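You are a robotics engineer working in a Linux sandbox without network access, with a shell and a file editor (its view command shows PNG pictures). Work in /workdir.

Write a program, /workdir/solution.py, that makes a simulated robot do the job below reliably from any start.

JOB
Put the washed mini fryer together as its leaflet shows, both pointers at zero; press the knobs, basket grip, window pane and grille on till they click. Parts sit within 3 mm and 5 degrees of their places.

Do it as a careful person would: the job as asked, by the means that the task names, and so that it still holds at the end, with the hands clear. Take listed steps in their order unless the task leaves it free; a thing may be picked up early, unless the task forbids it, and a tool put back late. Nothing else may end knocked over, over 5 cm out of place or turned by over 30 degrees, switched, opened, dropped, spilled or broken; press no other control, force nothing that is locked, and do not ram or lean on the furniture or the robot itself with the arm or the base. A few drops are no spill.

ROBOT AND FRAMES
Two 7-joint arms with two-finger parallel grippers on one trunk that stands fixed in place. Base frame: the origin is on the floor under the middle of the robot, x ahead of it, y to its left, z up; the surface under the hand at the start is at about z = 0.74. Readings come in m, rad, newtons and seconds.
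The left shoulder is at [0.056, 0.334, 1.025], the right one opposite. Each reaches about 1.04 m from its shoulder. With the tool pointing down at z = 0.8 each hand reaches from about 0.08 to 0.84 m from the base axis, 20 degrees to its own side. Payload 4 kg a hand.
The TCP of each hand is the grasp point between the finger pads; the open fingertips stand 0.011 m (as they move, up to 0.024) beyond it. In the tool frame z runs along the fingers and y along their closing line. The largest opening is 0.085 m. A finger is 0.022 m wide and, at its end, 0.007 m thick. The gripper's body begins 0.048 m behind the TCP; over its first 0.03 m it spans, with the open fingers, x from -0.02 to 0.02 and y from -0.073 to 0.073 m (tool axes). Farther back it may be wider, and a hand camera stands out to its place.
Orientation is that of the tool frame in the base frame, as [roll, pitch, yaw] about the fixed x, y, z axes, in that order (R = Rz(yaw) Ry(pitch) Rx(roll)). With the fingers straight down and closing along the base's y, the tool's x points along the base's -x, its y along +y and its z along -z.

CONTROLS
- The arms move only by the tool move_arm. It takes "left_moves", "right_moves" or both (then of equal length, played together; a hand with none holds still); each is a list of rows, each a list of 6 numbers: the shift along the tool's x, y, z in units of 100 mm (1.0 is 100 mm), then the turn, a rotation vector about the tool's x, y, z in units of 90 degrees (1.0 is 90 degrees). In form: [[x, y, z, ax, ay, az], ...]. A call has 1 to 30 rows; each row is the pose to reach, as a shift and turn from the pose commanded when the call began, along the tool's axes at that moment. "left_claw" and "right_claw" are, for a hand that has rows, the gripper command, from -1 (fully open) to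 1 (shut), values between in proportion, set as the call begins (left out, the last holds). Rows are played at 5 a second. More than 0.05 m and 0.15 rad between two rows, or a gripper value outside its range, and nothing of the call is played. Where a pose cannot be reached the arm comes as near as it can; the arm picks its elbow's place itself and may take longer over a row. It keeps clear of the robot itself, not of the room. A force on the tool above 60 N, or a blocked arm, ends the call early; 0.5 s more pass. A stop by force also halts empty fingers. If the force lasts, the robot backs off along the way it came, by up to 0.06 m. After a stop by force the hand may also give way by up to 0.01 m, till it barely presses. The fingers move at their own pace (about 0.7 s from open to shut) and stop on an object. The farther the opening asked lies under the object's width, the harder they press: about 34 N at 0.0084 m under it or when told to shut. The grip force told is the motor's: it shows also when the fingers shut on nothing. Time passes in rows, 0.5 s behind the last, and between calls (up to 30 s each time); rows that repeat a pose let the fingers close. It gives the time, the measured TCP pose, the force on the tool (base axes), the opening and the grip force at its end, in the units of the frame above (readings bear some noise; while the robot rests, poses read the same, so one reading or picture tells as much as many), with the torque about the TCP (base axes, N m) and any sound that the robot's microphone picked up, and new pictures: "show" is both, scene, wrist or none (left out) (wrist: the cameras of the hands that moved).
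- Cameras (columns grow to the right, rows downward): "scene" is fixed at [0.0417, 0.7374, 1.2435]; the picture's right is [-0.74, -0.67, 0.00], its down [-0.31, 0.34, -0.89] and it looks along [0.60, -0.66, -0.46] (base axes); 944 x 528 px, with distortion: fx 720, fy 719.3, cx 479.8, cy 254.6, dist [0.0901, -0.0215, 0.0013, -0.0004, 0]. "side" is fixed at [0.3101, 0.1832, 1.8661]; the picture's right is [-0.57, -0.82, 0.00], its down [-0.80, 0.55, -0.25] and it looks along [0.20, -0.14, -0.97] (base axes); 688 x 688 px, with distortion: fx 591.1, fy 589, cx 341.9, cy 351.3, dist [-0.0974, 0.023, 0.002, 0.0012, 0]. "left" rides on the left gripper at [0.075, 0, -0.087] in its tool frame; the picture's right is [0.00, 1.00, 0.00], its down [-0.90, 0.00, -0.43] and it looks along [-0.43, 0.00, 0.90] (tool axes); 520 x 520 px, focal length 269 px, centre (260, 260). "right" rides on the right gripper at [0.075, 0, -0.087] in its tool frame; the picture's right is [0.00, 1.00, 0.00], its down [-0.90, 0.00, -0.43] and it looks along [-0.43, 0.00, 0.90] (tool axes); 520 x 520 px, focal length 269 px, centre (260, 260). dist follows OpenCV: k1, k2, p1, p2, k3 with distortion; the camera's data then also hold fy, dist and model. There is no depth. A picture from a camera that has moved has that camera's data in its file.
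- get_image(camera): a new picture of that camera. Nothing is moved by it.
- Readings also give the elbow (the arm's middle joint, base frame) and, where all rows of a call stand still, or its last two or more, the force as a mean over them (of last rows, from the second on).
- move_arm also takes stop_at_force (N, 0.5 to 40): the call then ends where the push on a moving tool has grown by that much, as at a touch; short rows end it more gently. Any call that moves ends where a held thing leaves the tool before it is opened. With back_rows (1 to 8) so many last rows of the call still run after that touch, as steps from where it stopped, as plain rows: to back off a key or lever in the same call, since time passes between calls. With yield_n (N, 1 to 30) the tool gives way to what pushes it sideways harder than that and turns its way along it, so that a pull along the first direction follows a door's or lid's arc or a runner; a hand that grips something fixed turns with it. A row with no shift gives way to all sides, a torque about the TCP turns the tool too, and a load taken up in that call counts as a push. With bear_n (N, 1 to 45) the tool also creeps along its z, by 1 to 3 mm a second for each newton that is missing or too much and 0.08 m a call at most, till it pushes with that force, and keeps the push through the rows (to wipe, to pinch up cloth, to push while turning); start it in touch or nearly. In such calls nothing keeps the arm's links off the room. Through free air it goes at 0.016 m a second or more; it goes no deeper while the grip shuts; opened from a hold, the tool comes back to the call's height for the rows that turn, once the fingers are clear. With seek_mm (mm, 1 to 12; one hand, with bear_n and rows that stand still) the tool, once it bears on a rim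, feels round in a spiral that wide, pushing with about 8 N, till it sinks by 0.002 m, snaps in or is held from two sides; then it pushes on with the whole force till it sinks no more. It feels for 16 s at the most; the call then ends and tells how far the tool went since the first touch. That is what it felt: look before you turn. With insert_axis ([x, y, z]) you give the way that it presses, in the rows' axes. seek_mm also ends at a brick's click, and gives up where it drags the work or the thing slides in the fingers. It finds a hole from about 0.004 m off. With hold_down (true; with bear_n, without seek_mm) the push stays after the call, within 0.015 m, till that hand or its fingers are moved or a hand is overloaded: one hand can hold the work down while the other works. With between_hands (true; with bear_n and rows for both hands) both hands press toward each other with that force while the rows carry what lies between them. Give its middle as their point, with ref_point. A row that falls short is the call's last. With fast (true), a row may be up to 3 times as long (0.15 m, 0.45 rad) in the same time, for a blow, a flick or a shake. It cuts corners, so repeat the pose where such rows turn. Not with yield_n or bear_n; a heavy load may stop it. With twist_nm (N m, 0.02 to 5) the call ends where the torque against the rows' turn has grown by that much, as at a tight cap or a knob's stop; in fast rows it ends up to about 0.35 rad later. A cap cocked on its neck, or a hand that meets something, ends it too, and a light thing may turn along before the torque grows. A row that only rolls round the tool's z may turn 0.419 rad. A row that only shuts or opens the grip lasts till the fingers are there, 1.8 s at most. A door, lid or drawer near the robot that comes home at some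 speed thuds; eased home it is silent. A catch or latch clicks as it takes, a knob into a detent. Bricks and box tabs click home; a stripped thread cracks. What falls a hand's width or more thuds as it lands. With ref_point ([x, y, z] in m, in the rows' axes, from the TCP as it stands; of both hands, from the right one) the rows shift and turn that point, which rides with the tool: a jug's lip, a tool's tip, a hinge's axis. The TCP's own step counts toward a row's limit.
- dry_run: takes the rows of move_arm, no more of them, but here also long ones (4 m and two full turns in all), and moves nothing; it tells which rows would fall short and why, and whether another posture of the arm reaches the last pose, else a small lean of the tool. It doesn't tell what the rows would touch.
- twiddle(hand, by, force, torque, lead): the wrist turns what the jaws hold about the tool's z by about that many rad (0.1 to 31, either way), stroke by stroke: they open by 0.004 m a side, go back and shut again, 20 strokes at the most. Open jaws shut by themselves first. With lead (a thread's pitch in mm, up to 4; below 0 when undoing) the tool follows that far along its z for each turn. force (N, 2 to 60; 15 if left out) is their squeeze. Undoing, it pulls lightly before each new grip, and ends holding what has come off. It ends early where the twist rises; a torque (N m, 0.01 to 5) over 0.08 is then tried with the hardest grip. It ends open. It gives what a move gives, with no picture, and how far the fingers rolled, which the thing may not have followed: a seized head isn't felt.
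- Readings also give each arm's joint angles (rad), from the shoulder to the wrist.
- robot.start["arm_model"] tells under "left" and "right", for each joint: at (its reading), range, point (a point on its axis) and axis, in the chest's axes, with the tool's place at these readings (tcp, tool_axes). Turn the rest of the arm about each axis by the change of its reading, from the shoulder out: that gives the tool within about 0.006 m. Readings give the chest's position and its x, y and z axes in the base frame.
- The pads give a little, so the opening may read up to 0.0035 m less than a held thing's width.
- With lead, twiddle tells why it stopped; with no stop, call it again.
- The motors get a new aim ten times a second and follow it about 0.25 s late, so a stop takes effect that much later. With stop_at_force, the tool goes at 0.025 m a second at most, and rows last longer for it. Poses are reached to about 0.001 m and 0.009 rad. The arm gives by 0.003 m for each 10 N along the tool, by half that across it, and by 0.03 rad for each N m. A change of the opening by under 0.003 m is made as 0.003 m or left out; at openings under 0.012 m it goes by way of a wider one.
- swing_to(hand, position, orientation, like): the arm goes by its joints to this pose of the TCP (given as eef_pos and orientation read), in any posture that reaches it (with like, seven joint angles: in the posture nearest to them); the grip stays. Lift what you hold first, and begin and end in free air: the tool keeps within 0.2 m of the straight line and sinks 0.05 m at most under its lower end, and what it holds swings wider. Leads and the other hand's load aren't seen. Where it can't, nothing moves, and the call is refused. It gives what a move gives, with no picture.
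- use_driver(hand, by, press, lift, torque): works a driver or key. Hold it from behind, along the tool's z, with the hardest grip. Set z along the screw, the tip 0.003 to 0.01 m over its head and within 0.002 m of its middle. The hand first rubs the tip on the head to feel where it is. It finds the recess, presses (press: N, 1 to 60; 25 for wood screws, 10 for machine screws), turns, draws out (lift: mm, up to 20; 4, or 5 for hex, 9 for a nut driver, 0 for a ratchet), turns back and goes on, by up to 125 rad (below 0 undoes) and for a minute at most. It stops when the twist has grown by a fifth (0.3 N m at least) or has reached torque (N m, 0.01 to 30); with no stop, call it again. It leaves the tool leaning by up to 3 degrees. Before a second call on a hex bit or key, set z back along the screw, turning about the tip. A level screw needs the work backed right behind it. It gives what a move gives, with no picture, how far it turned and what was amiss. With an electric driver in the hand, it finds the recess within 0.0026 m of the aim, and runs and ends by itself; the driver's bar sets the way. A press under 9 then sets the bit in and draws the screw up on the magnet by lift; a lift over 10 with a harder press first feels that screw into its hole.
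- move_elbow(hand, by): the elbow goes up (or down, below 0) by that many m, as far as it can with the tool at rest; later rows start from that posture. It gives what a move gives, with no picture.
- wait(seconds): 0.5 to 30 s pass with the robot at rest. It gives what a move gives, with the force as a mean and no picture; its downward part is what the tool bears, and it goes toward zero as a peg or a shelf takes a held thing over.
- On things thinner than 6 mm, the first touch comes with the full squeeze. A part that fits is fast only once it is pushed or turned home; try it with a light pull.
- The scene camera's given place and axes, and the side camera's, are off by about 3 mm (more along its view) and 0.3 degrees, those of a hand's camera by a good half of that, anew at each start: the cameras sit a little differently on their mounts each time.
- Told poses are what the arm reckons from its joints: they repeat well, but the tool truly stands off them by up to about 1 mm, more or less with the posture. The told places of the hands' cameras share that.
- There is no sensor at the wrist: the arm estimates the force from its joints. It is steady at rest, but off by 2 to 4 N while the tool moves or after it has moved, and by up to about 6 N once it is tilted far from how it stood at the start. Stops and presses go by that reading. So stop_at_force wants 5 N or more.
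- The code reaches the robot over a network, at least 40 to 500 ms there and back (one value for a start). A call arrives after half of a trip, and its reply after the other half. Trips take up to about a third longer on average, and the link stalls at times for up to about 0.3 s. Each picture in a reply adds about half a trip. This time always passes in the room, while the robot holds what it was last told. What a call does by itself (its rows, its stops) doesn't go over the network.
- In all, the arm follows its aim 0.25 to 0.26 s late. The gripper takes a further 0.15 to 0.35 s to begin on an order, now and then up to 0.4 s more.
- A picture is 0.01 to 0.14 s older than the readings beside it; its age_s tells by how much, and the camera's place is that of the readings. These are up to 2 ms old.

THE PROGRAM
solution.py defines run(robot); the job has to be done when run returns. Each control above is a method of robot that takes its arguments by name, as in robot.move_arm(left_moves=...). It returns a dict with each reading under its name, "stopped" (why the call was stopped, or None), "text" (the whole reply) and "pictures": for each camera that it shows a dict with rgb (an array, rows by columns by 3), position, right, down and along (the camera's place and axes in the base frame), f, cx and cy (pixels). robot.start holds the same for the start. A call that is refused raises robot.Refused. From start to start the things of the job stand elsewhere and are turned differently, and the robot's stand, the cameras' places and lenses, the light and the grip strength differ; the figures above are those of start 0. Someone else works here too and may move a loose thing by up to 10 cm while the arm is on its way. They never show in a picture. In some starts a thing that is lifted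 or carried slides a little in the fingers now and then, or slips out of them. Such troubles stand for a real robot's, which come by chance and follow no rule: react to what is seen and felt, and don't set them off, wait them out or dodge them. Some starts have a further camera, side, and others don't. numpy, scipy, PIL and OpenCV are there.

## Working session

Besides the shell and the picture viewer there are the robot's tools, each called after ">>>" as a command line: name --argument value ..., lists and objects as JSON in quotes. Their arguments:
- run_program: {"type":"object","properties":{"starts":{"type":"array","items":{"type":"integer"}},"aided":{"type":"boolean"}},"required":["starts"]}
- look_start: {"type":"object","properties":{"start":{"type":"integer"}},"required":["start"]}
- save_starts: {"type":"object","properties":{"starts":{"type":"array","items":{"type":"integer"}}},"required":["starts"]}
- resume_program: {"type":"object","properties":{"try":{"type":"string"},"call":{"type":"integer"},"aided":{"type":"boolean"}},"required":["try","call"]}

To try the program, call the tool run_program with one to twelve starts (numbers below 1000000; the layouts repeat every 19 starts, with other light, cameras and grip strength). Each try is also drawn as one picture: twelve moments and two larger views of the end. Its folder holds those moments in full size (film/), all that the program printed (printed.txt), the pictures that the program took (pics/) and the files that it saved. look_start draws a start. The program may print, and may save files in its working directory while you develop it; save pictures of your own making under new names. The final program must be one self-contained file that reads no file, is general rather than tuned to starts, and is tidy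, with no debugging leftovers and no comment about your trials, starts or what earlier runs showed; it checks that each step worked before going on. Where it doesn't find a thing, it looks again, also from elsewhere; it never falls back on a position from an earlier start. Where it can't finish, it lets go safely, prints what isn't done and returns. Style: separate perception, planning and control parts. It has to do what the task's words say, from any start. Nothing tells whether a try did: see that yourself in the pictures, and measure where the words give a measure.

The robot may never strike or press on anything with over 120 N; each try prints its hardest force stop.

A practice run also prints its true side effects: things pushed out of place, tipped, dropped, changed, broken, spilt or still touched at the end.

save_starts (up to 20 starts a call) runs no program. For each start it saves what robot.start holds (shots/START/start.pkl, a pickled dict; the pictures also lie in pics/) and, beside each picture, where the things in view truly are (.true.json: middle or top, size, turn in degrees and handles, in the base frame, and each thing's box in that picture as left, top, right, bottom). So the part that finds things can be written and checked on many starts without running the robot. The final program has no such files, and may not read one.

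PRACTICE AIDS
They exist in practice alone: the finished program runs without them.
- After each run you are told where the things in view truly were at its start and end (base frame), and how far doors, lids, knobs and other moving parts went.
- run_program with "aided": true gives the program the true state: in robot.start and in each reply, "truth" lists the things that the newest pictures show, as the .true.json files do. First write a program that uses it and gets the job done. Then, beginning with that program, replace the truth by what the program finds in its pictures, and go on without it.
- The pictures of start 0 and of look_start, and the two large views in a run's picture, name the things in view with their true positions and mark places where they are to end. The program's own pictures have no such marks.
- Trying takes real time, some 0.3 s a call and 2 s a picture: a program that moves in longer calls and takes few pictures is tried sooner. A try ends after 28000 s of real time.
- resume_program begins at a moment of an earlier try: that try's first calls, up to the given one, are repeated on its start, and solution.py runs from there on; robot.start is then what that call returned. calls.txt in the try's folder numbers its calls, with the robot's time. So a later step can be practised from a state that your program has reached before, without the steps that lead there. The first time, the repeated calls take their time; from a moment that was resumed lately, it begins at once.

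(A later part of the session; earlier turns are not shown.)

```bash
cd /workdir && cat src/00_geometry.py src/10_parts.py
```

```text
"""Put the mini fryer together, part by part, in the order of its leaflet.

The parts are found in the hand cameras' pictures by fitting models of their edges.  Each is
gripped, checked in the fingers, lowered onto its seat by touch, pressed where it has to click
and then looked at again.  Lengths are in metres, except in the tables of the parts, which are
in millimetres; angles are in degrees.
"""
from dataclasses import dataclass, field, replace
from itertools import product

import cv2
import numpy as np
from scipy import ndimage
from scipy.spatial.transform import Rotation

# ======================================================================================
# Geometry
# ======================================================================================

MM = 0.001
TABLE = 0.74
UP = np.array([0.0, 0.0, 1.0])
DOWN = np.diag([-1.0, 1.0, -1.0])       # fingers down, the camera on the robot's side


def turn(vector):
    """Rotation matrix of a rotation vector given in degrees."""
    return Rotation.from_rotvec(vector, degrees=True).as_matrix()


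def frame(position=(0, 0, 0), rotation=np.eye(3)):
    pose = np.eye(4)
    pose[:3, :3], pose[:3, 3] = rotation, position
    return pose


def level(x, y, z, yaw=0.0):
    return frame((x, y, z), turn(UP * yaw))


def inverse(pose):
    return frame(-pose[:3, :3].T @ pose[:3, 3], pose[:3, :3].T)


def carry(pose, points):
    return np.asarray(points) @ pose[:3, :3].T + pose[:3, 3]


def raised(pose, height):
    return frame(UP * height) @ pose


def yaw_of(pose):
    return np.degrees(np.arctan2(pose[1, 0], pose[0, 0]))


def tilt_of(pose):
    return np.degrees(np.arccos(np.clip(pose[2, 2], -1, 1)))


def wrapped(angle, period=360.0):
    return (angle + period / 2) % period - period / 2


def apart(first, second):
    """Distance and angle between two poses."""
    step = inverse(first) @ second
    return np.linalg.norm(step[:3, 3]), np.degrees(Rotation.from_matrix(step[:3, :3]).magnitude())


def between(first, second, share):
    step = inverse(first) @ second
    vector = Rotation.from_matrix(step[:3, :3]).as_rotvec(degrees=True)
    return first @ frame(step[:3, 3] * share, turn(vector * share))


def tool_axes(spin, lean=(0.0, 0.0)):
    """Axes of a tool spun about the vertical, its fingers leaning out along the vector `lean`."""
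    return turn((lean[1], -lean[0], 0.0)) @ turn(UP * spin) @ DOWN


def spin_and_lean(pose):
    """The reverse of tool_axes."""
    along = pose[:3, 2]
    out = np.linalg.norm(along[:2])
    lean = along[:2] / max(out, 1e-9) * np.degrees(np.arctan2(out, -along[2]))
    return yaw_of(turn((-lean[1], lean[0], 0.0)) @ pose[:3, :3] @ DOWN), lean


# ======================================================================================
# The gripper
# ======================================================================================

HANDS = ('left', 'right')
WIDEST = 0.085
FINGER_HALF_WIDTH = 0.011
FINGER_THICKNESS = 0.007
CAMERA_PLACE = np.array([0.075, 0.0, -0.0872])
CAMERA_AXES = turn((0, -25.5, 0)) @ np.array([[0.0, -1, 0], [1, 0, 0], [0, 0, 1]])


def finger_reach(gap):
    """How far the fingertips stand beyond the TCP; they swing forward as they shut."""
    return np.sqrt(0.0568 ** 2 - (0.03706 - (WIDEST - gap) / 2) ** 2) - 0.03203


def finger_points(gap):
    """Points on the slim ends of the fingers, in the tool's frame."""
    return np.array([(x, side * (gap / 2 + out), finger_reach(gap) - back)
                     for x in (-FINGER_HALF_WIDTH, 0, FINGER_HALF_WIDTH) for side in (-1, 1)
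                     for out in (0, FINGER_THICKNESS) for back in (0, 0.012, 0.024)])


def body_points(gap):
    """Points on the knuckles, the palm, the camera and the wrist, in the tool's frame."""
    tip, half = finger_reach(gap), gap / 2
    knuckles = [(x, side * y, z) for x in (-0.014, 0.014) for side in (-1, 1) for y, z in (
        (half + 0.016, tip - 0.038), (half + 0.031, tip - 0.050), (0.061 + half / 5, -0.064), (0.068, -0.088))]
    palm = list(product((-0.02, 0.02), (-0.02, 0.02), (-0.05,)))
    fittings = list(product((-0.07, 0.06, 0.10), (-0.025, 0, 0.025), (-0.08, -0.125)))
    wrist = [(radius * np.cos(a), radius * np.sin(a), z) for a in np.radians(range(0, 360, 45))
             for radius, z in ((0.04, -0.08), (0.045, -0.12), (0.05, -0.17), (0.05, -0.24), (0.05, -0.33))]
    return np.array(knuckles + palm + fittings + wrist + [(0.10, 0, -0.16)])


def hand_points(gap):
    return np.vstack([finger_points(gap), body_points(gap)])


# ======================================================================================
# The parts
# ======================================================================================
# A part's frame lies in the middle of its underside and is turned as in the finished fryer,
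# whose basket grip points along -x.

@dataclass(frozen=True)
class Grasp:
    tools: tuple            # the tool's pose in the part's frame; two of them for both hands
    width: float
    opening: float
    cost: float
    seats: bool             # the fingers leave room to set the part onto its seat


def pinches(places, width, opening, spins, rolls=(0,), slants=(0,), cost=0.0, seats=True):
    """Grasps whose fingertips come down to `places`, rolled about and slanted along their closing line."""
    grasps = []
    for spin, roll, slant in product(spins, sorted({s * r for r in rolls for s in (1, -1)}),
                                     sorted({s * r for r in slants for s in (1, -1)})):
        axes = tool_axes(spin) @ turn((slant, roll, 0))
        back = UP * FINGER_HALF_WIDTH * abs(np.sin(np.radians(roll))) - axes[:, 2] * finger_reach(width * MM)
        tools = tuple(frame(np.array(place) * MM + back, axes) for place in places)
        grasps.append(Grasp(tools, width * MM, opening * MM, cost + abs(roll) + 2 * abs(slant), seats))
    return grasps


@dataclass(frozen=True)
class Kind:
    boxes: tuple            # (x, y, length, breadth, bottom, top) of the blocks that enclose it
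    grasps: tuple = ()
    period: float = 360.0   # it looks and fits the same after this turn
    entry: float = 0.0      # the height over its seat from which it has to come straight down
    slack: float = 2.5      # held this near to its seat's height, it is in
    press: tuple = ()       # (x, y, z, opening) for the fingertips, if it has to click

    @property
    def height(self):
        return max(box[5] for box in self.boxes) * MM

    @property
    def corners(self):
        return np.array([(x + a * length / 2, y + b * breadth / 2, z) for x, y, length, breadth, *ends in self.boxes
                         for a in (-1, 1) for b in (-1, 1) for z in ends]) * MM

    @property
    def underside(self):
        """Points all over the bottoms of the blocks."""
        return np.array([(x + a, y + b, bottom) for x, y, length, breadth, bottom, _ in self.boxes
                         for a in np.linspace(-length / 2, length / 2, 2 + int(length) // 30)
                         for b in np.linspace(-breadth / 2, breadth / 2, 2 + int(breadth) // 30)]) * MM


ACROSS_X, ACROSS_Y = (90, 270), (180, 0)
PAD = Kind(
    boxes=((0, 0, 38, 82, 0, 7),), period=180, entry=16, slack=4.5,
    grasps=(*pinches([(0, 0, 1.2)], 38, 52, ACROSS_X, (0, 5), (0, 3, 6)),
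            *pinches([(0, 0, 2.6)], 38, 52, ACROSS_X, (0, 5), (3,), cost=4),
            *pinches([(0, 0, -2.5)], 82, 85, ACROSS_Y, (10, 15, 20, 25, 30), seats=False),
            *pinches([(0, 0, 0.8)], 82, 85, ACROSS_Y, (0, 5, 10, 15, 20, 25), cost=30, seats=False)))
KINDS = {
    'leaflet': Kind(boxes=tuple((17 * i / 2, 0, 193 - 17 * i, 420, 0, min(24 * (i + 1), 268)) for i in range(12))),
    'housing': Kind(boxes=((0, 0, 180, 150, 0, 120), (0, 0, 90, 178, 80, 108), (116, 0, 56, 88, 0, 75),
                           (-108, 0, 36, 38, 90, 127))),
    'pan': Kind(
        boxes=((0, 0, 188, 158, 0, 92),), period=180, entry=96, slack=6,
        grasps=(*pinches([(0, 73.5, 71), (0, -73.5, 71)], 11, 30, (180,), (10, 15, 20, 25, 30, 35, 40)),
                *pinches([(0, 73.5, 77), (0, -73.5, 77)], 11, 26, (180,), (10, 15, 20, 25, 30), cost=12))),
    'heater': Kind(
        boxes=((82, 0, 52, 112, 0, 128), (82, 0, 8, 64, 128, 137), (-26, 0, 164, 104, 0, 12),
               (32, 0, 50, 60, 0, 110)), entry=86, slack=3.5,
        grasps=pinches([(82, 0, 99)], 52, 75, ACROSS_X, (0, 10, 16, 22, 28, 34))),
    'knob': Kind(
        boxes=((0, 0, 27, 27, 0, 17),), entry=10, slack=3.5, press=(2, 0, 16, 0),
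        grasps=(*pinches([(0, 0, 2.2)], 25.5, 42, ACROSS_Y, (0, 10, 16, 22, 28, 34)),
                *pinches([(0, 0, 2.2)], 25.5, 42, (160, 200, 140, 220, 125, 235, 55, 305), (0, 10, 16, 22, 28, 34), cost=6),
                *pinches([(0, 0, 4.5)], 25.5, 38, (125, 150, 180, 210, 235), (0, 12), (8,), seats=False))),
    'basket': Kind(
        boxes=((25, 0, 128, 114, 0, 59), (-64, 0, 50, 26, 50, 81), (-77.5, 0, 13, 12, 81, 93)), entry=76,
        grasps=pinches([(-77.5, 0, 82.7)], 13, 32, ACROSS_X, (0, 6, 12))),
    'grip': Kind(
        boxes=((0, 0, 104, 23, 0, 18),), entry=13, slack=3.5, press=(40, 0, 18, 0),
        grasps=pinches([(40, 0, 3)], 22, 42, ACROSS_Y, (0, 8, 14, 20, 26, 32))),
    'cover': Kind(
        boxes=((0, 0, 188, 158, 0, 22), (0, 0, 13, 80, 22, 54), (51.5, 0, 46, 90, 22, 37)), entry=30,
        grasps=pinches([(0, 0, 38)], 13, 32, ACROSS_X, (0, 8, 14, 20, 26))),
    'pane': Kind(
        boxes=((0, 0, 50, 100, 0, 13),), period=180, entry=8, press=(0, 0, 12.5, 33),
        grasps=pinches([(0, 0, 6)], 50, 66, ACROSS_X, (0, 6, 12), (0, 3))),
    'pale pad': PAD,
    'dark pad': PAD,
    'grille': Kind(
        boxes=((0, 0, 52, 96, 0, 11),), period=180, entry=11, slack=3.0, press=(0, 0, 11, 33),
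        grasps=(*pinches([(0, 0, 2.5)], 52, 68, ACROSS_X, (0, 6, 12, 18)),
                *pinches([(0, 0, 4)], 52, 68, ACROSS_X, (0, 6, 12), (4,)))),
}


@dataclass(eq=False)
class Part:
    name: str
    kind_name: str
    host: 'Part' = None     # the part that it is fitted to
    place: tuple = (0, 0, 0)    # its seat in the host's frame
    pose: np.ndarray = None
    fitted: bool = False
    clicked: bool = False

    @property
    def kind(self):
        return KINDS[self.kind_name]

    @property
    def seat(self):
        return self.host.pose @ frame(np.array(self.place) * MM)

    def seats(self):
        return [self.seat @ level(0, 0, 0, yaw) for yaw in np.arange(0, 360, self.kind.period)]


def fryer_parts():
    """The housing and what is fitted to it, in the order of the leaflet's steps."""
    housing = Part('housing', 'housing', fitted=True)
    pan = Part('oil pan', 'pan', housing, (0, 0, 31))
    heater = Part('heating unit', 'heater', pan, (40.7, 0, 9))
    basket = Part('basket', 'basket', pan, (-37, 0, 18))
    cover = Part('cover', 'cover', pan, (0, 0, 85))
    return [housing, pan, heater,
            Part('temperature knob', 'knob', heater, (83, -28, 128)),
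            Part('timer knob', 'knob', heater, (83, 28, 128)),
            basket,
            Part('basket grip', 'grip', basket, (-117.3, 0, 82)),
            cover,
            Part('window pane', 'pane', cover, (-48.2, 0, 18)),
            Part('grease filter pad', 'pale pad', cover, (51.5, 0, 22)),
            Part('charcoal filter pad', 'dark pad', cover, (51.5, 0, 29)),
            Part('grille', 'grille', cover, (51.5, 0, 28))]
```

```bash
cd /workdir && cat src/15_shapes.py src/16_models.py src/20_perception.py
```

```text
# ======================================================================================
# Perception: what the parts look like
# ======================================================================================

DARK, ANY, LIGHT = -1, 0, 1


@dataclass(frozen=True)
class Block:
    """An upright block with rounded corners; one without height is a mark on a face."""
    x: float
    y: float
    length: float
    breadth: float
    radius: float
    bottom: float
    top: float
    tone: int = DARK        # how it stands out from what lies round it
    flare: float = 0.0      # how much farther out its sides stand at the bottom
    wall: float = 0.0       # the width of its rim, if it is open at the top
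    hole: int = None        # how the opening stands out from the rim, if it does
    crease: int = None      # how the top stands out from the sides, if it does
    taper: float = 0.0      # by what share its breadth grows from one end to the other

    def ring(self, z, out=0.0):
        """The corners of its outline, anticlockwise."""
        radius = max(self.radius + out, 0.01)
        reach = np.array([self.length, self.breadth]) / 2 + out - radius
        arc = np.linspace(0, 90, 2 + min(int(self.radius / 1.5), 5))
        x, y = np.transpose([reach * signs + radius * np.array([np.cos(a), np.sin(a)])
                             for quarter, signs in enumerate(((1, 1), (-1, 1), (-1, -1), (1, -1)))
                             for a in np.radians(90 * quarter + arc)])
        return np.column_stack([self.x + x, self.y + y * (1 + self.taper * x / self.length), np.full(len(x), z)]) * MM

    def edges(self):
        """Start, end, the normals of the two faces that meet there and its tone as outline and as crease."""
        height = self.top - self.bottom
        top, bottom, inner = self.ring(self.top), self.ring(self.bottom, self.flare), self.ring(self.top, -self.wall)
        sides = np.cross(np.roll(top, -1, axis=0) - top, top - bottom if height else UP)
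        sides /= np.maximum(np.linalg.norm(sides, axis=1, keepdims=True), 1e-12)
        real = np.flatnonzero(np.linalg.norm(sides, axis=1) > 0.5)
        for this, following in zip(real, np.roll(real, -1)):
            end = (this + 1) % len(top)
            yield top[this], top[end], UP, sides[this] * bool(height), self.tone, self.crease
            if height:
                yield bottom[this], bottom[end], sides[this], -UP, self.tone, None
                yield bottom[end], top[end], sides[this], sides[following], self.tone, None
            if self.hole is not None:
                yield inner[this], inner[end], UP, 0 * UP, self.hole, None

    def span(self, starts, eye, inset):
        """The shares of their way between which lines from `starts` to `eye` run inside it."""
        around = np.array([(np.cos(a), np.sin(a), 0) for a in np.radians(range(0, 360, 45))])
        normals = np.vstack([around, UP, -UP])
        reach = np.array([self.length, self.breadth, 0]) / 2 - self.radius
        limits = np.append(abs(around) @ reach + self.radius + self.flare / 2 - inset,
                           (self.top - self.bottom + inset, 0)) * MM
        slopes = (eye - starts) @ normals.T
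        shares = (limits - starts @ normals.T) / np.where(abs(slopes) < 1e-9, 1e-9, slopes)
        return (np.where(slopes <= -1e-9, shares, 0).max(axis=1), np.where(slopes > -1e-9, shares, 1).min(axis=1))

    def hides(self, points, eye):
        """Which of the points, given in its part's frame, it hides from the eye."""
        origin = np.array([self.x, self.y, self.bottom]) * MM
        starts, eye = points - origin, eye - origin
        enter, leave = self.span(starts, eye, 0.0)
        hidden = (leave - enter) * np.linalg.norm(eye - starts, axis=1) > 1.5 * MM
        if self.wall:
            first, last = self.span(starts, eye, self.wall)
            hidden &= (first > enter + 0.002) | (last < leave - 0.002)
        return hidden


@dataclass(frozen=True)
class Stroke:
    """A line that is seen from the side `normal`, with a face of the given tone on its left."""
    corners: tuple
    normal: tuple
    tone: int

    def edges(self):
        corners = np.array(self.corners) * MM
        for start, end in zip(corners, corners[1:]):
            yield start, end, np.array(self.normal), 0 * UP, self.tone, None


class Shape:
    """A thing's blocks, and points along their edges."""

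    def __init__(self, spacing, *pieces):
        self.solids = {index: piece for index, piece in enumerate(pieces)
                       if isinstance(piece, Block) and piece.top > piece.bottom}
        rows = []
        for owner, piece in enumerate(pieces):
            for start, end, first, second, tone, crease in piece.edges():
                length = np.linalg.norm(end - start) / MM
                count = 0 if tone is None else int(np.ceil(length / spacing - 0.02))
                rows += [(start + (step + 0.5) / count * (end - start), (end - start) / length / MM, first, second, tone,
                          crease is not None, crease or ANY, length / count / spacing, owner) for step in range(count)]
        (self.points, self.tangents, self.first, self.second, self.tones, self.creased, self.crease_tones,
         self.weights, self.owners) = map(np.array, zip(*rows))

    def facing(self, eye):
        """The edge points that show to an eye: their numbers, tangents (inside on the left) and tones."""
        sight = eye - self.points
        first, second = (np.einsum('ij,ij->i', normals, sight) > 0 for normals in (self.first, self.second))
        shown = np.flatnonzero((first != second) | first & self.creased)
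        tones = np.where(first & second, self.crease_tones, self.tones)
        return shown, self.tangents[shown] * np.where(first[shown], 1, -1)[:, None], tones[shown]

    def hides(self, points, eye, owners=-1):
        hidden = np.zeros(len(points), bool)
        for index, block in self.solids.items():
            hidden |= block.hides(points, eye) & (owners != index)
        return hidden

    def hulls(self):
        return [np.vstack([block.ring(block.bottom, block.flare), block.ring(block.top)]) for block in self.solids.values()]


FINGER_PADS = Shape(1.5, *(
    Stroke([(x, side * y, z) for x, y, z in corners[::side]], np.multiply(normal, (1, side, 1)), tone)
    for side in (1, -1) for corners, normal, tone in (
        (((11, 43.8, 5.4), (11, 43.8, -26.05), (11, 48.9, -26.05), (11, 48.9, -4.6)), (1, 0, 0), LIGHT),
        (((11, 48.9, 7.4), (11, 43, 7.4)), (1, 0, 0), DARK),
        (((6, 42.5, 11.4), (-7, 42.5, 11.4)), (0, -1, 0), DARK),
        (((-11, 42.5, 7.4), (-11, 42.5, -24)), (0, -1, 0), DARK))))

# ======================================================================================
# Perception: pictures
# ======================================================================================

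TOLD_MOUNT = frame(CAMERA_PLACE, CAMERA_AXES)


class Picture:
    """A hand camera's picture with its true place, its edges and what the hand hides in it."""

    def __init__(self, raw, mount, gap):
        axes = Rotation.from_matrix(np.column_stack([raw['right'], raw['down'], raw['along']])).as_matrix()
        self.tool = frame(raw['position'], axes) @ inverse(TOLD_MOUNT)
        self.camera = self.tool @ mount
        self.focal, self.centre = raw['f'], np.array([raw['cx'], raw['cy']]) - 0.5
        self.rgb = np.asarray(raw['rgb'], np.float32)
        red, green, blue = cv2.split(self.rgb)
        self.layers = cv2.merge([(red + green + blue) / 3, 0.7 * (red - 1.12 * blue)])     # lightness, woodiness
        self.masked, self.maps = np.zeros(red.shape, np.uint8), {}
        if gap is not None:
            self.mask(self.tool, finger_hulls(gap))

    @property
    def eye(self):
        return self.camera[:3, 3]

    def pixels(self, points):
        local = carry(inverse(self.camera), points)
        return local[..., :2] / np.maximum(local[..., 2:], 0.005) * self.focal + self.centre

    def mask(self, pose, hulls):
        for hull in hulls:
            outline = cv2.convexHull(np.round(self.pixels(carry(pose, hull))).astype(np.int32))
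            cv2.fillConvexPoly(self.masked, outline, 1)
            cv2.polylines(self.masked, [outline], True, 1, 4)

    def shows(self, pixels):
        inside = np.all((pixels > 4) & (pixels < np.array(self.masked.shape[::-1]) - 5), axis=-1)
        column, row = np.where(inside[..., None], pixels, 0).astype(int).T
        return inside & (self.masked[row, column] == 0).T

    def outward(self, points, tangents):
        """The pixels of edge points and the directions there that lead out of the thing."""
        pixels = self.pixels(points)
        along = self.pixels(points + 0.001 * tangents) - pixels
        return pixels, along[:, ::-1] * (-1, 1) / np.maximum(np.linalg.norm(along, axis=1, keepdims=True), 1e-9)

    def nearest_edges(self, pixels, normals, tones, reach):
        """For each pixel, how far along its normal a fitting edge lies, and how clear that is (0 to 1)."""
        steps = np.arange(-reach - 3, reach + 3.1, 0.5)
        profile = 0
        for aside in (-1.2, 0, 1.2):
            spots = (pixels + aside * normals[:, ::-1] * (-1, 1))[:, None] + steps[:, None] * normals[:, None]
            profile += cv2.remap(self.layers, spots.astype(np.float32), None, cv2.INTER_LINEAR, None, cv2.BORDER_REPLICATE) / 3
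        slopes = 2 * ndimage.gaussian_filter1d(profile, 1.3, axis=1, order=1, mode='nearest')
        strength = edge_strength(slopes[..., 0], slopes[..., 1], tones[:, None])
        before, here, after = strength[:, :-2], strength[:, 1:-1], strength[:, 2:]
        offsets = steps[1:-1] + 0.25 * (before - after) / np.minimum(before - 2 * here + after, -1e-6)
        contrast = here / (profile[:, 1:-1, 0] + 30)
        clear = (here > before) & (here >= after) & (abs(offsets) < reach + 0.5)
        clear = clear * contrast ** 2 / (contrast ** 2 + FAINT ** 2)
        best = np.argmax(clear * contrast ** 0.3 / (1 + (offsets / reach) ** 2), axis=1)
        chosen = np.arange(len(pixels)), best
        return np.where(clear[chosen] > 0, offsets[chosen], 0), clear[chosen]


FAINT = 0.035


def edge_strength(lighter, woodier, tones):
    """How much a change of lightness and colour, going outward, looks like the edge of a thing of that tone."""
    return np.hypot(np.where(tones == ANY, lighter, np.maximum(-tones * lighter, 0)), np.maximum(woodier, 0))


def finger_hulls(gap):
    """Point sets that enclose the palm and the links of the fingers, in the tool's frame."""
    tip, half = finger_reach(gap) / MM, gap / 2 / MM
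    links = ((20, ((0, -58), (45, -58), (45, -75), (0, -75))),
             (11, ((half, tip - 1), (half + 7, tip - 1), (half + 7, tip - 38), (half, tip - 38))),
             (7, ((half + 7, tip - 10), (half + 13, tip - 15), (half + 14, tip - 40), (half + 5, tip - 45))),
             (19, ((half + 3, tip - 42), (half + 10, tip - 38), (half + 16, tip - 43), (24, -70), (5, -70))),
             (10, ((half + 5, tip - 38), (half + 28, tip - 47), (68 + half / 5, -60), (60, -80))))
    return [np.array([(x, side * y, z) for x in (-depth, depth) for y, z in outline]) * MM
            for depth, outline in links for side in (-1, 1)]


# ======================================================================================
# Perception: fitting
# ======================================================================================

@dataclass
class Sighting:
    pose: np.ndarray
    support: float          # the share of the edges in view that were found
    seen: float             # the share of the edges that face the camera and are in view


def edges_in_view(shape, pose, picture, others):
    """The shape's edge points that nothing hides: places, tangents, tones and weights."""
    eye = carry(inverse(pose), picture.eye)
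    shown, tangents, tones = shape.facing(eye)
    clear = ~shape.hides(shape.points[shown], eye, shape.owners[shown])
    whole = shape.weights[shown][clear].sum()
    points = carry(pose, shape.points[shown])
    clear &= picture.shows(picture.pixels(points))
    for other, place in others:
        into = inverse(place)
        clear[clear] = ~other.hides(carry(into, points[clear]), carry(into, picture.eye))
    return shape.points[shown][clear], tangents[clear], tones[clear], shape.weights[shown][clear], whole


def refine(shape, pictures, pose, prior, spread, others=(), reaches=(5, 4, 3, 2, 2, 1.5, 1.5), pivot=None):
    """Fit a shape's edges to the pictures, starting from `pose`.

    `spread` tells how far it is likely to be from `prior`: in mm along and degrees about the axes
    of `pivot`, a frame that is the part's own unless it is given.
    """
    pivot = prior if pivot is None else pivot
    stiffness = 1 / (np.array(spread, float) * np.repeat((MM, np.pi / 180), 3)) ** 2
    for turn_number, reach in enumerate(reaches):
        if turn_number in (0, 3):
            views = [(picture, *edges_in_view(shape, pose, picture, others)) for picture in pictures]
            views = [view for view in views if len(view[1]) > 3]
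            if not views:
                return Sighting(pose, 0.0, 0.0)
        moved = inverse(pivot) @ pose @ inverse(prior) @ pivot
        drift = np.concatenate([moved[:3, 3], Rotation.from_matrix(moved[:3, :3]).as_rotvec()])
        matrix, pull, found = np.diag(stiffness), -stiffness * drift, 0.0
        for picture, points, tangents, tones, weights, _ in views:
            placed = carry(pose, points)
            pixels, normals = picture.outward(placed, tangents @ pose[:3, :3].T)
            offsets, clear = picture.nearest_edges(pixels, normals, tones, reach)
            local = carry(inverse(picture.camera), placed)
            slope = np.column_stack([normals, -np.sum(normals * local[:, :2], axis=1) / local[:, 2]])
            slope = (slope * picture.focal / local[:, 2:]) @ picture.camera[:3, :3].T @ pivot[:3, :3]
            rows = np.hstack([slope, np.cross(carry(inverse(pivot), placed) - drift[:3], slope)])
            trust = weights * clear / (1 + (offsets / (0.4 * reach)) ** 2)
            matrix += rows.T @ (rows * trust[:, None])
            pull += rows.T @ (offsets * trust)
            found += np.sum(weights * clear / (1 + offsets ** 4))
        step = np.linalg.solve(matrix, pull)
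        moved = frame(drift[:3] + step[:3], turn(np.degrees(step[3:])) @ turn(np.degrees(drift[3:])))
        pose = pivot @ moved @ inverse(pivot) @ prior
    in_view = [view[4].sum() for view in views]
    return Sighting(pose, found / sum(in_view), max(part / view[5] for part, view in zip(in_view, views)))


# ======================================================================================
# Perception: searching
# ======================================================================================

DIRECTIONS = 16


def edge_maps(picture, slack):
    """For each tone and outward direction, how well an edge fits within `slack` pixels of each pixel."""
    smooth = cv2.GaussianBlur(picture.layers, None, 0.8)
    across, down = (cv2.Sobel(smooth, -1, dx, 1 - dx, scale=1 / 8) / (smooth[..., :1] + 30) for dx in (1, 0))
    disc = cv2.getStructuringElement(cv2.MORPH_ELLIPSE, (2 * slack + 1,) * 2)
    maps = np.zeros((3, DIRECTIONS, *picture.masked.shape), np.float32)
    for direction in range(DIRECTIONS):
        cos, sin = (float(function(2 * np.pi * direction / DIRECTIONS)) for function in (np.cos, np.sin))
        outward, sideways = cos * across + sin * down, cos * down - sin * across
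        askew = 1.3 * np.hypot(sideways[..., 0], sideways[..., 1])
        for tone in (DARK, ANY, LIGHT):
            contrast = np.maximum(edge_strength(outward[..., 0], outward[..., 1], np.array(tone)) - askew, 0) ** 2
            clear = contrast / (contrast + FAINT ** 2)
            maps[tone, direction] = cv2.dilate(cv2.GaussianBlur(clear, None, 0.7), disc)
    maps -= 0.7 * maps[ANY].mean(axis=0)
    maps[..., picture.masked > 0] = maps[..., [0, -1], :] = maps[..., [0, -1]] = UNSEEN
    return maps


UNSEEN = 0.12


def rate(shape, pictures, pose, shifts, slack, count=64):
    """How well the shape's edges fit at `pose`, moved by each of the `shifts`."""
    total = np.zeros(len(shifts))
    for picture in pictures:
        if slack not in picture.maps:
            picture.maps[slack] = edge_maps(picture, slack)
        maps = picture.maps[slack]
        shown, tangents, tones = shape.facing(carry(inverse(pose), picture.eye))
        marks = np.cumsum(shape.weights[shown])
        chosen = np.searchsorted(marks, (np.arange(count) + 0.5) / count * marks[-1])
        points = carry(pose, shape.points[shown[chosen]])
        normals = picture.outward(points, tangents[chosen] @ pose[:3, :3].T)[1]
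        directions = np.round(np.arctan2(normals[:, 1], normals[:, 0]) / 2 / np.pi * DIRECTIONS).astype(int)
        local = (carry(inverse(picture.camera), points).T[:, None].astype(np.float32)
                 + (shifts @ picture.camera[:3, :3]).T[:, :, None].astype(np.float32))
        scale = np.float32(picture.focal) / np.maximum(local[2], 0.005)
        columns, rows = (np.clip(local[axis] * scale + np.float32(picture.centre[axis] + 0.5), 0, maps.shape[3 - axis] - 1).astype(np.int32)
                         for axis in (0, 1))
        layer = (tones[chosen] % 3 * DIRECTIONS + directions % DIRECTIONS) * maps.shape[2]
        total += maps.ravel()[(rows + layer.astype(np.int32)) * maps.shape[3] + columns].mean(axis=1) - UNSEEN
    return total


def grid(*ranges):
    """All the shifts within (reach, step) in mm along each axis."""
    return np.array(list(product(*(np.arange(-reach, reach + step / 2, step) for reach, step in ranges)))) * MM


def calibrate_mount(raw):
    """The camera's true pose on the tool, from where it sees the wide open fingers; None if it doesn't."""
    picture = Picture(raw, TOLD_MOUNT, None)
    shifts = grid((5, 0.5), (5, 0.5), (9, 1)) @ picture.camera[:3, :3].T
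    guess = frame(shifts[rate(FINGER_PADS, [picture], picture.tool, shifts, 1).argmax()]) @ picture.tool
    sighting = refine(FINGER_PADS, [picture], guess, picture.tool, (2, 2, 4, 0.1, 0.1, 0.1), pivot=picture.camera,
                      reaches=(2, 2, 1.5, 1.5))
    return inverse(sighting.pose) @ picture.camera if sighting.support > 0.65 else None
```

```bash
cd /workdir && cat src/20_stub.py src/30_planning.py src/40_control.py
```

```text
TRUE_NAMES={'housing':'mini fryer housing','pan':'enamel oil pan','heater':'heating unit','knob':'pointer knob','basket':'small mesh basket','grip':'basket grip','cover':'mini fryer cover','pane':'window pane','pale pad':'grease filter pad','dark pad':'charcoal filter pad','grille':'vent grille','leaflet':'mini fryer leaflet'}
NOMINAL=frame((0.075,0,-0.0872),CAMERA_AXES)
@dataclass
class Sighting:
    pose: np.ndarray
class Picture:
    def __init__(s,raw,mount,gap):
        s.raw=raw; s.tool=frame(raw['position'],np.column_stack([raw['right'],raw['down'],raw['along']]))@inverse(NOMINAL)
def calibrate_mount(raw): return NOMINAL
def truths(part,pictures):
    out=[]
    for p in pictures:
        for t in p.raw['truth']:
            if t['name']==TRUE_NAMES[part.kind_name] and t['tilt']<8:
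                z=t['centre'][2]-t['size'][2]/2
                if abs(z-TABLE)<0.0012: z=TABLE
                P=level(*t['centre'][:2],z,t['yaw']+90)
                out.append(P@frame((-0.0095,0,0)) if part.kind_name=='housing' else P)
    return out
def find_anywhere(part,pictures,things):
    for P in truths(part,pictures):
        if not any(o is not part and o.kind_name==part.kind_name and o.pose is not None and apart(o.pose,P)[0]<0.015 for o in things): return Sighting(P)
    if part.kind_name=='leaflet': return Sighting(level(0.895,-0.055,TABLE))
def find_near(part,picture,guess,things,r=0.12):
    L=[P for P in truths(part,picture if isinstance(picture,list) else [picture]) if apart(P,guess)[0]<r and not any(o is not part and o.kind_name==part.kind_name and o.pose is not None and apart(o.pose,P)[0]<0.015 for o in things)]
    return Sighting(min(L,key=lambda P:apart(P,guess)[0])) if L else None
def follow(part,pictures,guess,things): return find_near(part,list(pictures),guess,things,0.012)

# ======================================================================================
# Planning
# ======================================================================================

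BACK_WALL, SIDE_WALL = 0.985, -0.53
FOOD_SIDE, FOOD_HEIGHT = 0.44, 0.04     # trays stand on the table beyond this y


class Arm:
    """What one arm can reach with its elbow up."""
    UPPER, FORE, WRIST, STRETCH = 0.4208, 0.3143, 0.3095, 0.722

    def __init__(self, hand, start):
        self.side = 1 if hand == 'left' else -1
        self.shoulder = np.array(start['chest position']) + (0.056, 0.334 * self.side, 0)
        self.limits = np.array(start['arm_model'][hand]['range'])
        self.home = frame((0.43, 0.35 * self.side, 1.04), tool_axes(180))

    def to_wrist(self, tool):
        return tool[:3, 3] - self.WRIST * tool[:3, 2] - self.shoulder

    def elbow(self, tool):
        span = self.to_wrist(tool)
        length = min(np.linalg.norm(span), self.UPPER + self.FORE - 0.002)
        out = span / np.linalg.norm(span)
        over = UP - out * out[2]
        along = (self.UPPER ** 2 - self.FORE ** 2 + length ** 2) / (2 * length)
        return self.shoulder + out * along + over / np.linalg.norm(over) * np.sqrt(self.UPPER ** 2 - along ** 2)

    def joints(self, tool):
        upper = (self.elbow(tool) - self.shoulder) / self.UPPER
        fore = self.to_wrist(tool) - upper * self.UPPER
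        fore /= np.linalg.norm(fore)
        hinge = np.cross(upper, fore) / np.linalg.norm(np.cross(upper, fore))
        first, second = (np.column_stack([np.cross(hinge, link), hinge, link]) for link in (upper, fore))
        q1, q2, q3 = Rotation.from_matrix(first).as_euler('ZYZ')
        q5, q6, q7 = Rotation.from_matrix(second.T @ tool[:3, :3] @ turn(UP * 180)).as_euler('ZYZ')
        return np.array([-q1, q2, q3, np.arccos(upper @ fore), q5, q6, q7]) * np.tile((self.side, 1), 4)[:7]

    def reaches(self, tool):
        if not 0.3 < np.linalg.norm(self.to_wrist(tool)) <= self.STRETCH or tool[1, 3] * self.side < -0.2:
            return False
        joints = self.joints(tool)
        margin = np.array([0.05, 0.05, 0.05, 0.05, 0.05, 0.08, 0.35])
        return bool(joints[5] > 0.3 and np.all(joints > self.limits[:, 0] + margin)
                    and np.all(joints < self.limits[:, 1] - margin))

    def drawn_in(self, tool):
        """The level shift that brings a pose within reach."""
        span = self.to_wrist(tool)
        out = np.linalg.norm(span[:2])
        allowed = np.sqrt(max(self.STRETCH ** 2 - span[2] ** 2, 0.04))
        return np.append(span[:2] * min(allowed / out - 1, 0), 0)

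    def unwound(self, tool):
        """The tool's spin, counted so that it doesn't pass the stop of the last joint."""
        span = self.to_wrist(tool)
        bearing = np.degrees(np.arctan2(span[1], span[0]))
        return bearing + (spin_and_lean(tool)[0] - bearing) % 360


class Room:
    """The table, the walls and the blocks of some parts, as things to keep clear of."""

    def __init__(self, parts):
        self.blocks = [(inverse(part.pose), np.array(part.kind.boxes, float) * MM, part.pose)
                       for part in parts if part.pose is not None]

    def clearance(self, points, table=True):
        x, y, z = points.T
        least = min(BACK_WALL - x.max(), y.min() - SIDE_WALL, z.min() - TABLE if table else 1,
                    np.maximum(FOOD_SIDE - y, z - TABLE - FOOD_HEIGHT).min())
        for into, boxes, _ in self.blocks:
            local = carry(into, points)[:, None]
            out = np.dstack([abs(local[..., :2] - boxes[:, :2]) - boxes[:, 2:4] / 2,
                             np.maximum(boxes[:, 4] - local[..., 2], local[..., 2] - boxes[:, 5])])
            least = min(least, (np.linalg.norm(np.maximum(out, 0), axis=2) + np.minimum(out.max(axis=2), 0)).min())
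        return least

    def lift_needed(self, points, margin):
        """How far the points have to be raised to pass over everything."""
        floor = np.where(points[:, 1] > FOOD_SIDE - margin, TABLE + FOOD_HEIGHT, TABLE + 0.01)
        for into, boxes, pose in self.blocks:
            local = carry(into, np.column_stack([points[:, :2], np.full(len(points), pose[2, 3])]))[:, None, :2]
            over = np.all(abs(local - boxes[:, :2]) < boxes[:, 2:4] / 2 + margin, axis=2)
            floor = np.maximum(floor, (over * (pose[2, 3] + boxes[:, 5])).max(axis=1))
        return max((floor + margin - points[:, 2]).max(), 0.0)


def plan_route(room, carriers, start, goal, points, margin=0.02, lowest=0.0):
    """Poses from `start` to `goal` that keep `points`, given in the tool's frame, above everything.

    `carriers` lists the arms that come along, each with its tool's pose in the leading tool's frame.
    """
    arm = carriers[0][0]
    ends = np.array([[*pose[:3, 3], arm.unwound(pose), *spin_and_lean(pose)[1]] for pose in (start, goal)])
    change = ends[1] - ends[0]
    count = 2 + int(max(np.linalg.norm(change[:2]) / 0.015, np.linalg.norm(change[3:]) / 6))
    line = np.linspace(ends[0], ends[1], count)
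    line[:, 2] = max(ends[:, 2].min(), lowest)
    poses = [frame(row[:3], tool_axes(row[3], row[4:])) for row in line]
    for _ in range(3):
        for pose in poses:
            for carrier, offset in carriers:
                pose[:3, 3] += carrier.drawn_in(pose @ offset)
            placed = carry(pose, points)
            pose[:2, 3] += min(BACK_WALL - placed[:, 0].max(), 0), max(SIDE_WALL - placed[:, 1].min(), 0)
        heights = np.array([pose[2, 3] + room.lift_needed(carry(pose, points), margin) for pose in poses])
        heights[[0, -1]] = np.maximum(heights[[0, -1]], ends[:, 2])
        steps = np.maximum(abs(np.arange(count)[:, None] - np.arange(count)) - 1, 0)
        for pose, height in zip(poses, (heights - 0.02 * steps).max(axis=1)):
            pose[2, 3] = height
    return poses + [goal]


def plan_view(room, arms, target, distance, hands=HANDS, avoid=()):
    """A hand and a pose from which its camera looks down on `target`, as steeply as it can."""
    sight = CAMERA_AXES @ (0, -0.37, 1) / np.hypot(0.37, 1)
    points = hand_points(WIDEST)
    options = []
    for hand, spin, slope in product(hands, (180, 225, 135, 270, 90), (0, 8, 16, 24, 32, 40, 50)):
        out = (target - arms[hand].shoulder)[:2]
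        axes = tool_axes(spin, out / np.linalg.norm(out) * slope)
        tool = frame(target - axes @ (sight * distance + CAMERA_PLACE), axes)
        options.append((slope + abs(spin - 180) / 10 + 20 * np.linalg.norm(out), hand, tool))
    for _, hand, tool in sorted(options, key=lambda option: option[0]):
        fresh = all(apart(tool, earlier)[1] > 40 for earlier in avoid)
        if fresh and arms[hand].reaches(tool) and room.clearance(carry(tool, points)) > 0.02:
            return hand, tool
    return None


@dataclass
class Hold:
    """A part, the hands that take it, their poses in its frame and the pose that it is to get."""
    part: Part
    hands: tuple
    grasp: Grasp
    tools: tuple
    goal: np.ndarray
    origin: np.ndarray = None

    def at(self, pose):
        return {hand: pose @ tool for hand, tool in zip(self.hands, self.tools)}


def grasp_works(parts, arms, hold, pose, opening, rise, floor=TABLE + 0.0005):
    """Whether the hands can come straight down from `rise` to the part at `pose`."""
    others = [part for part in parts if part is not hold.part]
    on_fryer = pose[2, 3] > TABLE + 0.025
    around_body = Room(others)
    around_fingers = Room([part for part in others if not (on_fryer and part.fitted)])
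    for hand, tool in hold.at(pose).items():
        if not (arms[hand].reaches(tool) and arms[hand].reaches(raised(tool, rise))):
            return False
        shut = carry(tool, finger_points(hold.grasp.width))
        if (shut[:, 2].min() < floor
                or around_fingers.clearance(carry(tool, finger_points(opening)), table=False) < 0.002
                or around_body.clearance(carry(tool, body_points(opening))) < 0.005):
            return False
    return True


def plan_hold(parts, arms, part, pose, goals, seating):
    """The cheapest way to take the part at `pose` and bring it to one of `goals`, or None."""
    options = []
    for grasp, goal in product(part.kind.grasps, goals):
        if grasp.seats or not seating:
            turning = abs(wrapped(yaw_of(goal) - yaw_of(pose)))
            for hands in ([HANDS, HANDS[::-1]] if len(grasp.tools) == 2 else [(hand,) for hand in HANDS]):
                hold = Hold(part, hands, grasp, grasp.tools, goal)
                tool = pose @ grasp.tools[0]
                crossing = -100 * sum(arms[hand].side * at[1, 3] for hand, at in hold.at(pose).items())
                facing = 3 * (tool[1, 0] < -0.5) + 8 * (tool[0, 0] < -0.7)
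                options.append((grasp.cost + turning / 10 + crossing + facing, hold))
    rise = part.kind.entry * MM + 0.015 if seating else 0.03
    for _, hold in sorted(options, key=lambda option: option[0]):
        crossed = len(hold.hands) == 2 and any(
            hold.at(end)['left'][1, 3] < hold.at(end)['right'][1, 3] + 0.09 for end in (pose, hold.goal))
        if (not crossed and grasp_works(parts, arms, hold, pose, hold.grasp.opening, 0.04)
                and grasp_works(parts, arms, hold, hold.goal, hold.grasp.width + 0.008, rise, TABLE - 0.004)):
            return hold
    return None


def bare_spots(parts, part, near):
    """Poses on the bare table around the fryer where the part has room, the nearest first."""
    room = Room([other for other in parts if other is not part])
    spots = [level(x, y, TABLE) for x in np.arange(0.42, 0.71, 0.04) for y in np.arange(-0.38, 0.31, 0.04)]
    spots.sort(key=lambda spot: np.linalg.norm(spot[:2, 3] - near[:2, 3]))
    outline = part.kind.underside + UP * 0.003
    return [spot for spot in spots if room.clearance(carry(spot, outline), table=False) > 0.045]


def plan_regrasp(parts, arms, part):
    """A hold that takes the part to a bare spot from where it can be taken to its seat, or None."""
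    yaws = np.arange(0, 360, part.kind.period)
    for spot in bare_spots(parts, part, part.pose)[:40:2]:
        if plan_hold(parts, arms, part, spot, part.seats(), seating=True):
            hold = plan_hold(parts, arms, part, part.pose, [spot @ level(0, 0, 0, yaw) for yaw in yaws], seating=False)
            if hold:
                return hold
    return None


def plan_rake(parts, arms, part):
    """Hand, opening and the two ends of a stroke that draws a flat part nearer with the fingertips."""
    room = Room([other for other in parts if other is not part])
    outline = carry(part.pose, part.kind.underside)
    middle = outline.mean(axis=0)
    facing = wrapped(yaw_of(part.pose), 90)
    options = []
    for hand, share, slope, sideways, gap, stroke in product(
            HANDS, (1.0, 0.6, 0.0), range(10, 56, 5), (0, -10, 10, -20, 20), (0.04, 0.01), (0.09, 0.05)):
        heading = turn(UP * facing * share)
        tip = middle + heading[:, 0] * (((outline - middle) @ heading[:, 0]).max() + 0.012)
        axes = tool_axes(180 + facing * share, heading[:2, :2] @ (slope, sideways))
        tool = frame(tip - axes[:, 2] * finger_reach(gap), axes)
        tool = raised(tool, part.pose[2, 3] + 0.002 - carry(tool, finger_points(gap))[:, 2].min())
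        cost = (slope + 2 * abs(sideways) + 20 * (1 - share) - 400 * gap - 300 * stroke
                - 100 * arms[hand].side * middle[1])
        options.append((cost, hand, gap, tool, -heading[:, 0] * (stroke + 0.012)))
    for _, hand, gap, tool, pull in sorted(options, key=lambda option: option[0]):
        shifts = [frame(pull * share) for share in (0, 0.25, 0.5, 0.75, 1)]
        if (arms[hand].reaches(raised(tool, 0.03)) and all(arms[hand].reaches(shift @ tool) for shift in shifts)
                and all(room.clearance(carry(shift @ tool, hand_points(gap)), table=False) > 0.006 for shift in shifts)
                and all(room.clearance(carry(shift, outline + UP * 0.003), table=False) > 0.004 for shift in shifts[2:])):
            return hand, gap, tool, shifts[-1] @ tool
    return None


def plan_press(parts, arms, part):
    """Hand, opening and pose with which the fingertips rest on top of the part."""
    *top, gap = np.array(part.kind.press) * MM
    room = Room([other for other in parts if other is not part])
    for slope, hand, spin in product((0, 5, 10, 15, 20, 25), HANDS[::-1], ACROSS_X if gap else (180, 270, 90)):
        out = (part.pose[:3, 3] - arms[hand].shoulder)[:2]
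        axes = tool_axes(yaw_of(part.pose) + spin, out / np.linalg.norm(out) * slope)
        tool = frame(carry(part.pose, top) - axes[:, 2] * finger_reach(gap), axes)
        tips = carry(tool, finger_points(gap))
        touching = tips[tips[:, 2] < tips[:, 2].min() + 0.001].mean(axis=0)
        tool[:3, 3] += carry(part.pose, top) - touching if not gap else UP * (carry(part.pose, top) - touching)
        if arms[hand].reaches(raised(tool, 0.02)) and room.clearance(carry(tool, body_points(gap))) > 0.005:
            return hand, gap, tool
    return None


# ======================================================================================
# Control
# ======================================================================================

class Setback(Exception):
    """A step didn't come off; the part has to be looked for and tried again."""


class Driver:
    """Moves the hands by poses in the base frame and keeps the newest readings."""
    ROWS, ROW_TURN = 30, 7.5

    def __init__(self, robot):
        self.robot = robot
        self.readings = robot.start
        self.aims = {hand: self.pose(hand) for hand in HANDS}
        self.snapped = False

    def pose(self, hand):
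        angles = self.readings[hand + '_orientation']
        return frame(self.readings[hand + '_eef_pos'], Rotation.from_euler('xyz', angles).as_matrix())

    def gap(self, hand):
        return self.readings[hand + '_finger_gap']

    def call(self, control, **arguments):
        try:
            self.readings = getattr(self.robot, control)(**arguments)
        except self.robot.Refused as refusal:
            raise Setback(f'the robot refused a move ({refusal})') from refusal
        self.snapped |= 'snap' in str(self.readings.get('heard', ''))
        return self.readings['stopped']

    def resync(self, hands):
        for hand in hands:
            self.aims[hand] = self.pose(hand)

    def move(self, paths, step=0.04, gap=None, touch=None):
        """Follow each hand's list of poses; True if they got to the end without a stop."""
        legs = [{hand: self.aims[hand] for hand in paths}] + [dict(zip(paths, poses)) for poses in zip(*paths.values())]
        lengths = [max(max(np.divide(apart(a[hand], b[hand]), (step, self.ROW_TURN))) for hand in paths)
                   for a, b in zip(legs, legs[1:])]
        marks = np.concatenate([[0], np.cumsum(np.maximum(lengths, 1e-6))])
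        stations = np.interp(np.linspace(0, marks[-1], 2 + int(marks[-1]))[1:], marks, np.arange(len(legs)))
        rows = []
        for station in [*stations] + [stations[-1]] * (1 if touch else 2):
            leg = min(int(station), len(legs) - 2)
            rows.append({hand: between(legs[leg][hand], legs[leg + 1][hand], station - leg) for hand in paths})
        for first in range(0, len(rows), self.ROWS):
            batch = rows[first:first + self.ROWS]
            arguments = {'stop_at_force': touch} if touch else {}
            for hand in paths:
                arguments[hand + '_moves'] = [self.row(self.aims[hand], poses[hand]) for poses in batch]
                if gap is not None:
                    arguments[hand + '_claw'] = self.claw(gap)
            if self.call('move_arm', **arguments):
                self.resync(paths)
                return False
            self.aims.update(batch[-1])
        if any(apart(self.aims[hand], self.pose(hand))[0] > 0.004 for hand in paths) and not touch:
            self.resync(paths)
        return True

    @staticmethod
    def row(start, goal):
        step = inverse(start) @ goal
        return [*map(float, step[:3, 3] * 10), *map(float, Rotation.from_matrix(step[:3, :3]).as_rotvec(degrees=True) / 90)]

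    @staticmethod
    def claw(gap):
        return float(np.clip(1 - 2 * gap / WIDEST, -1, 1))

    def grip(self, hands, gap):
        arguments = {hand + '_moves': [[0.0] * 6] for hand in hands}
        self.call('move_arm', **arguments, **{hand + '_claw': self.claw(gap) for hand in hands})

    def bear(self, hand, force, rows=5, seek=None):
        """Press straight down with this force, feeling round for a hole if `seek` (mm) is given."""
        arguments = {hand + '_moves': [[0.0] * 6] * rows, 'bear_n': force,
                     'insert_axis': (self.pose(hand)[:3, :3].T @ -UP).tolist()}
        self.call('move_arm', **arguments, **({'seek_mm': seek} if seek else {}))
        self.resync([hand])

    def swing(self, hand, tool, joints):
        angles = Rotation.from_matrix(tool[:3, :3]).as_euler('xyz')
        stopped = self.call('swing_to', hand=hand, position=tool[:3, 3].tolist(), orientation=angles.tolist(),
                            like=joints.tolist())
        self.aims[hand] = self.pose(hand) if stopped else tool

    def photograph(self, hand):
        return self.robot.get_image(camera=hand)['pictures'][hand]
```

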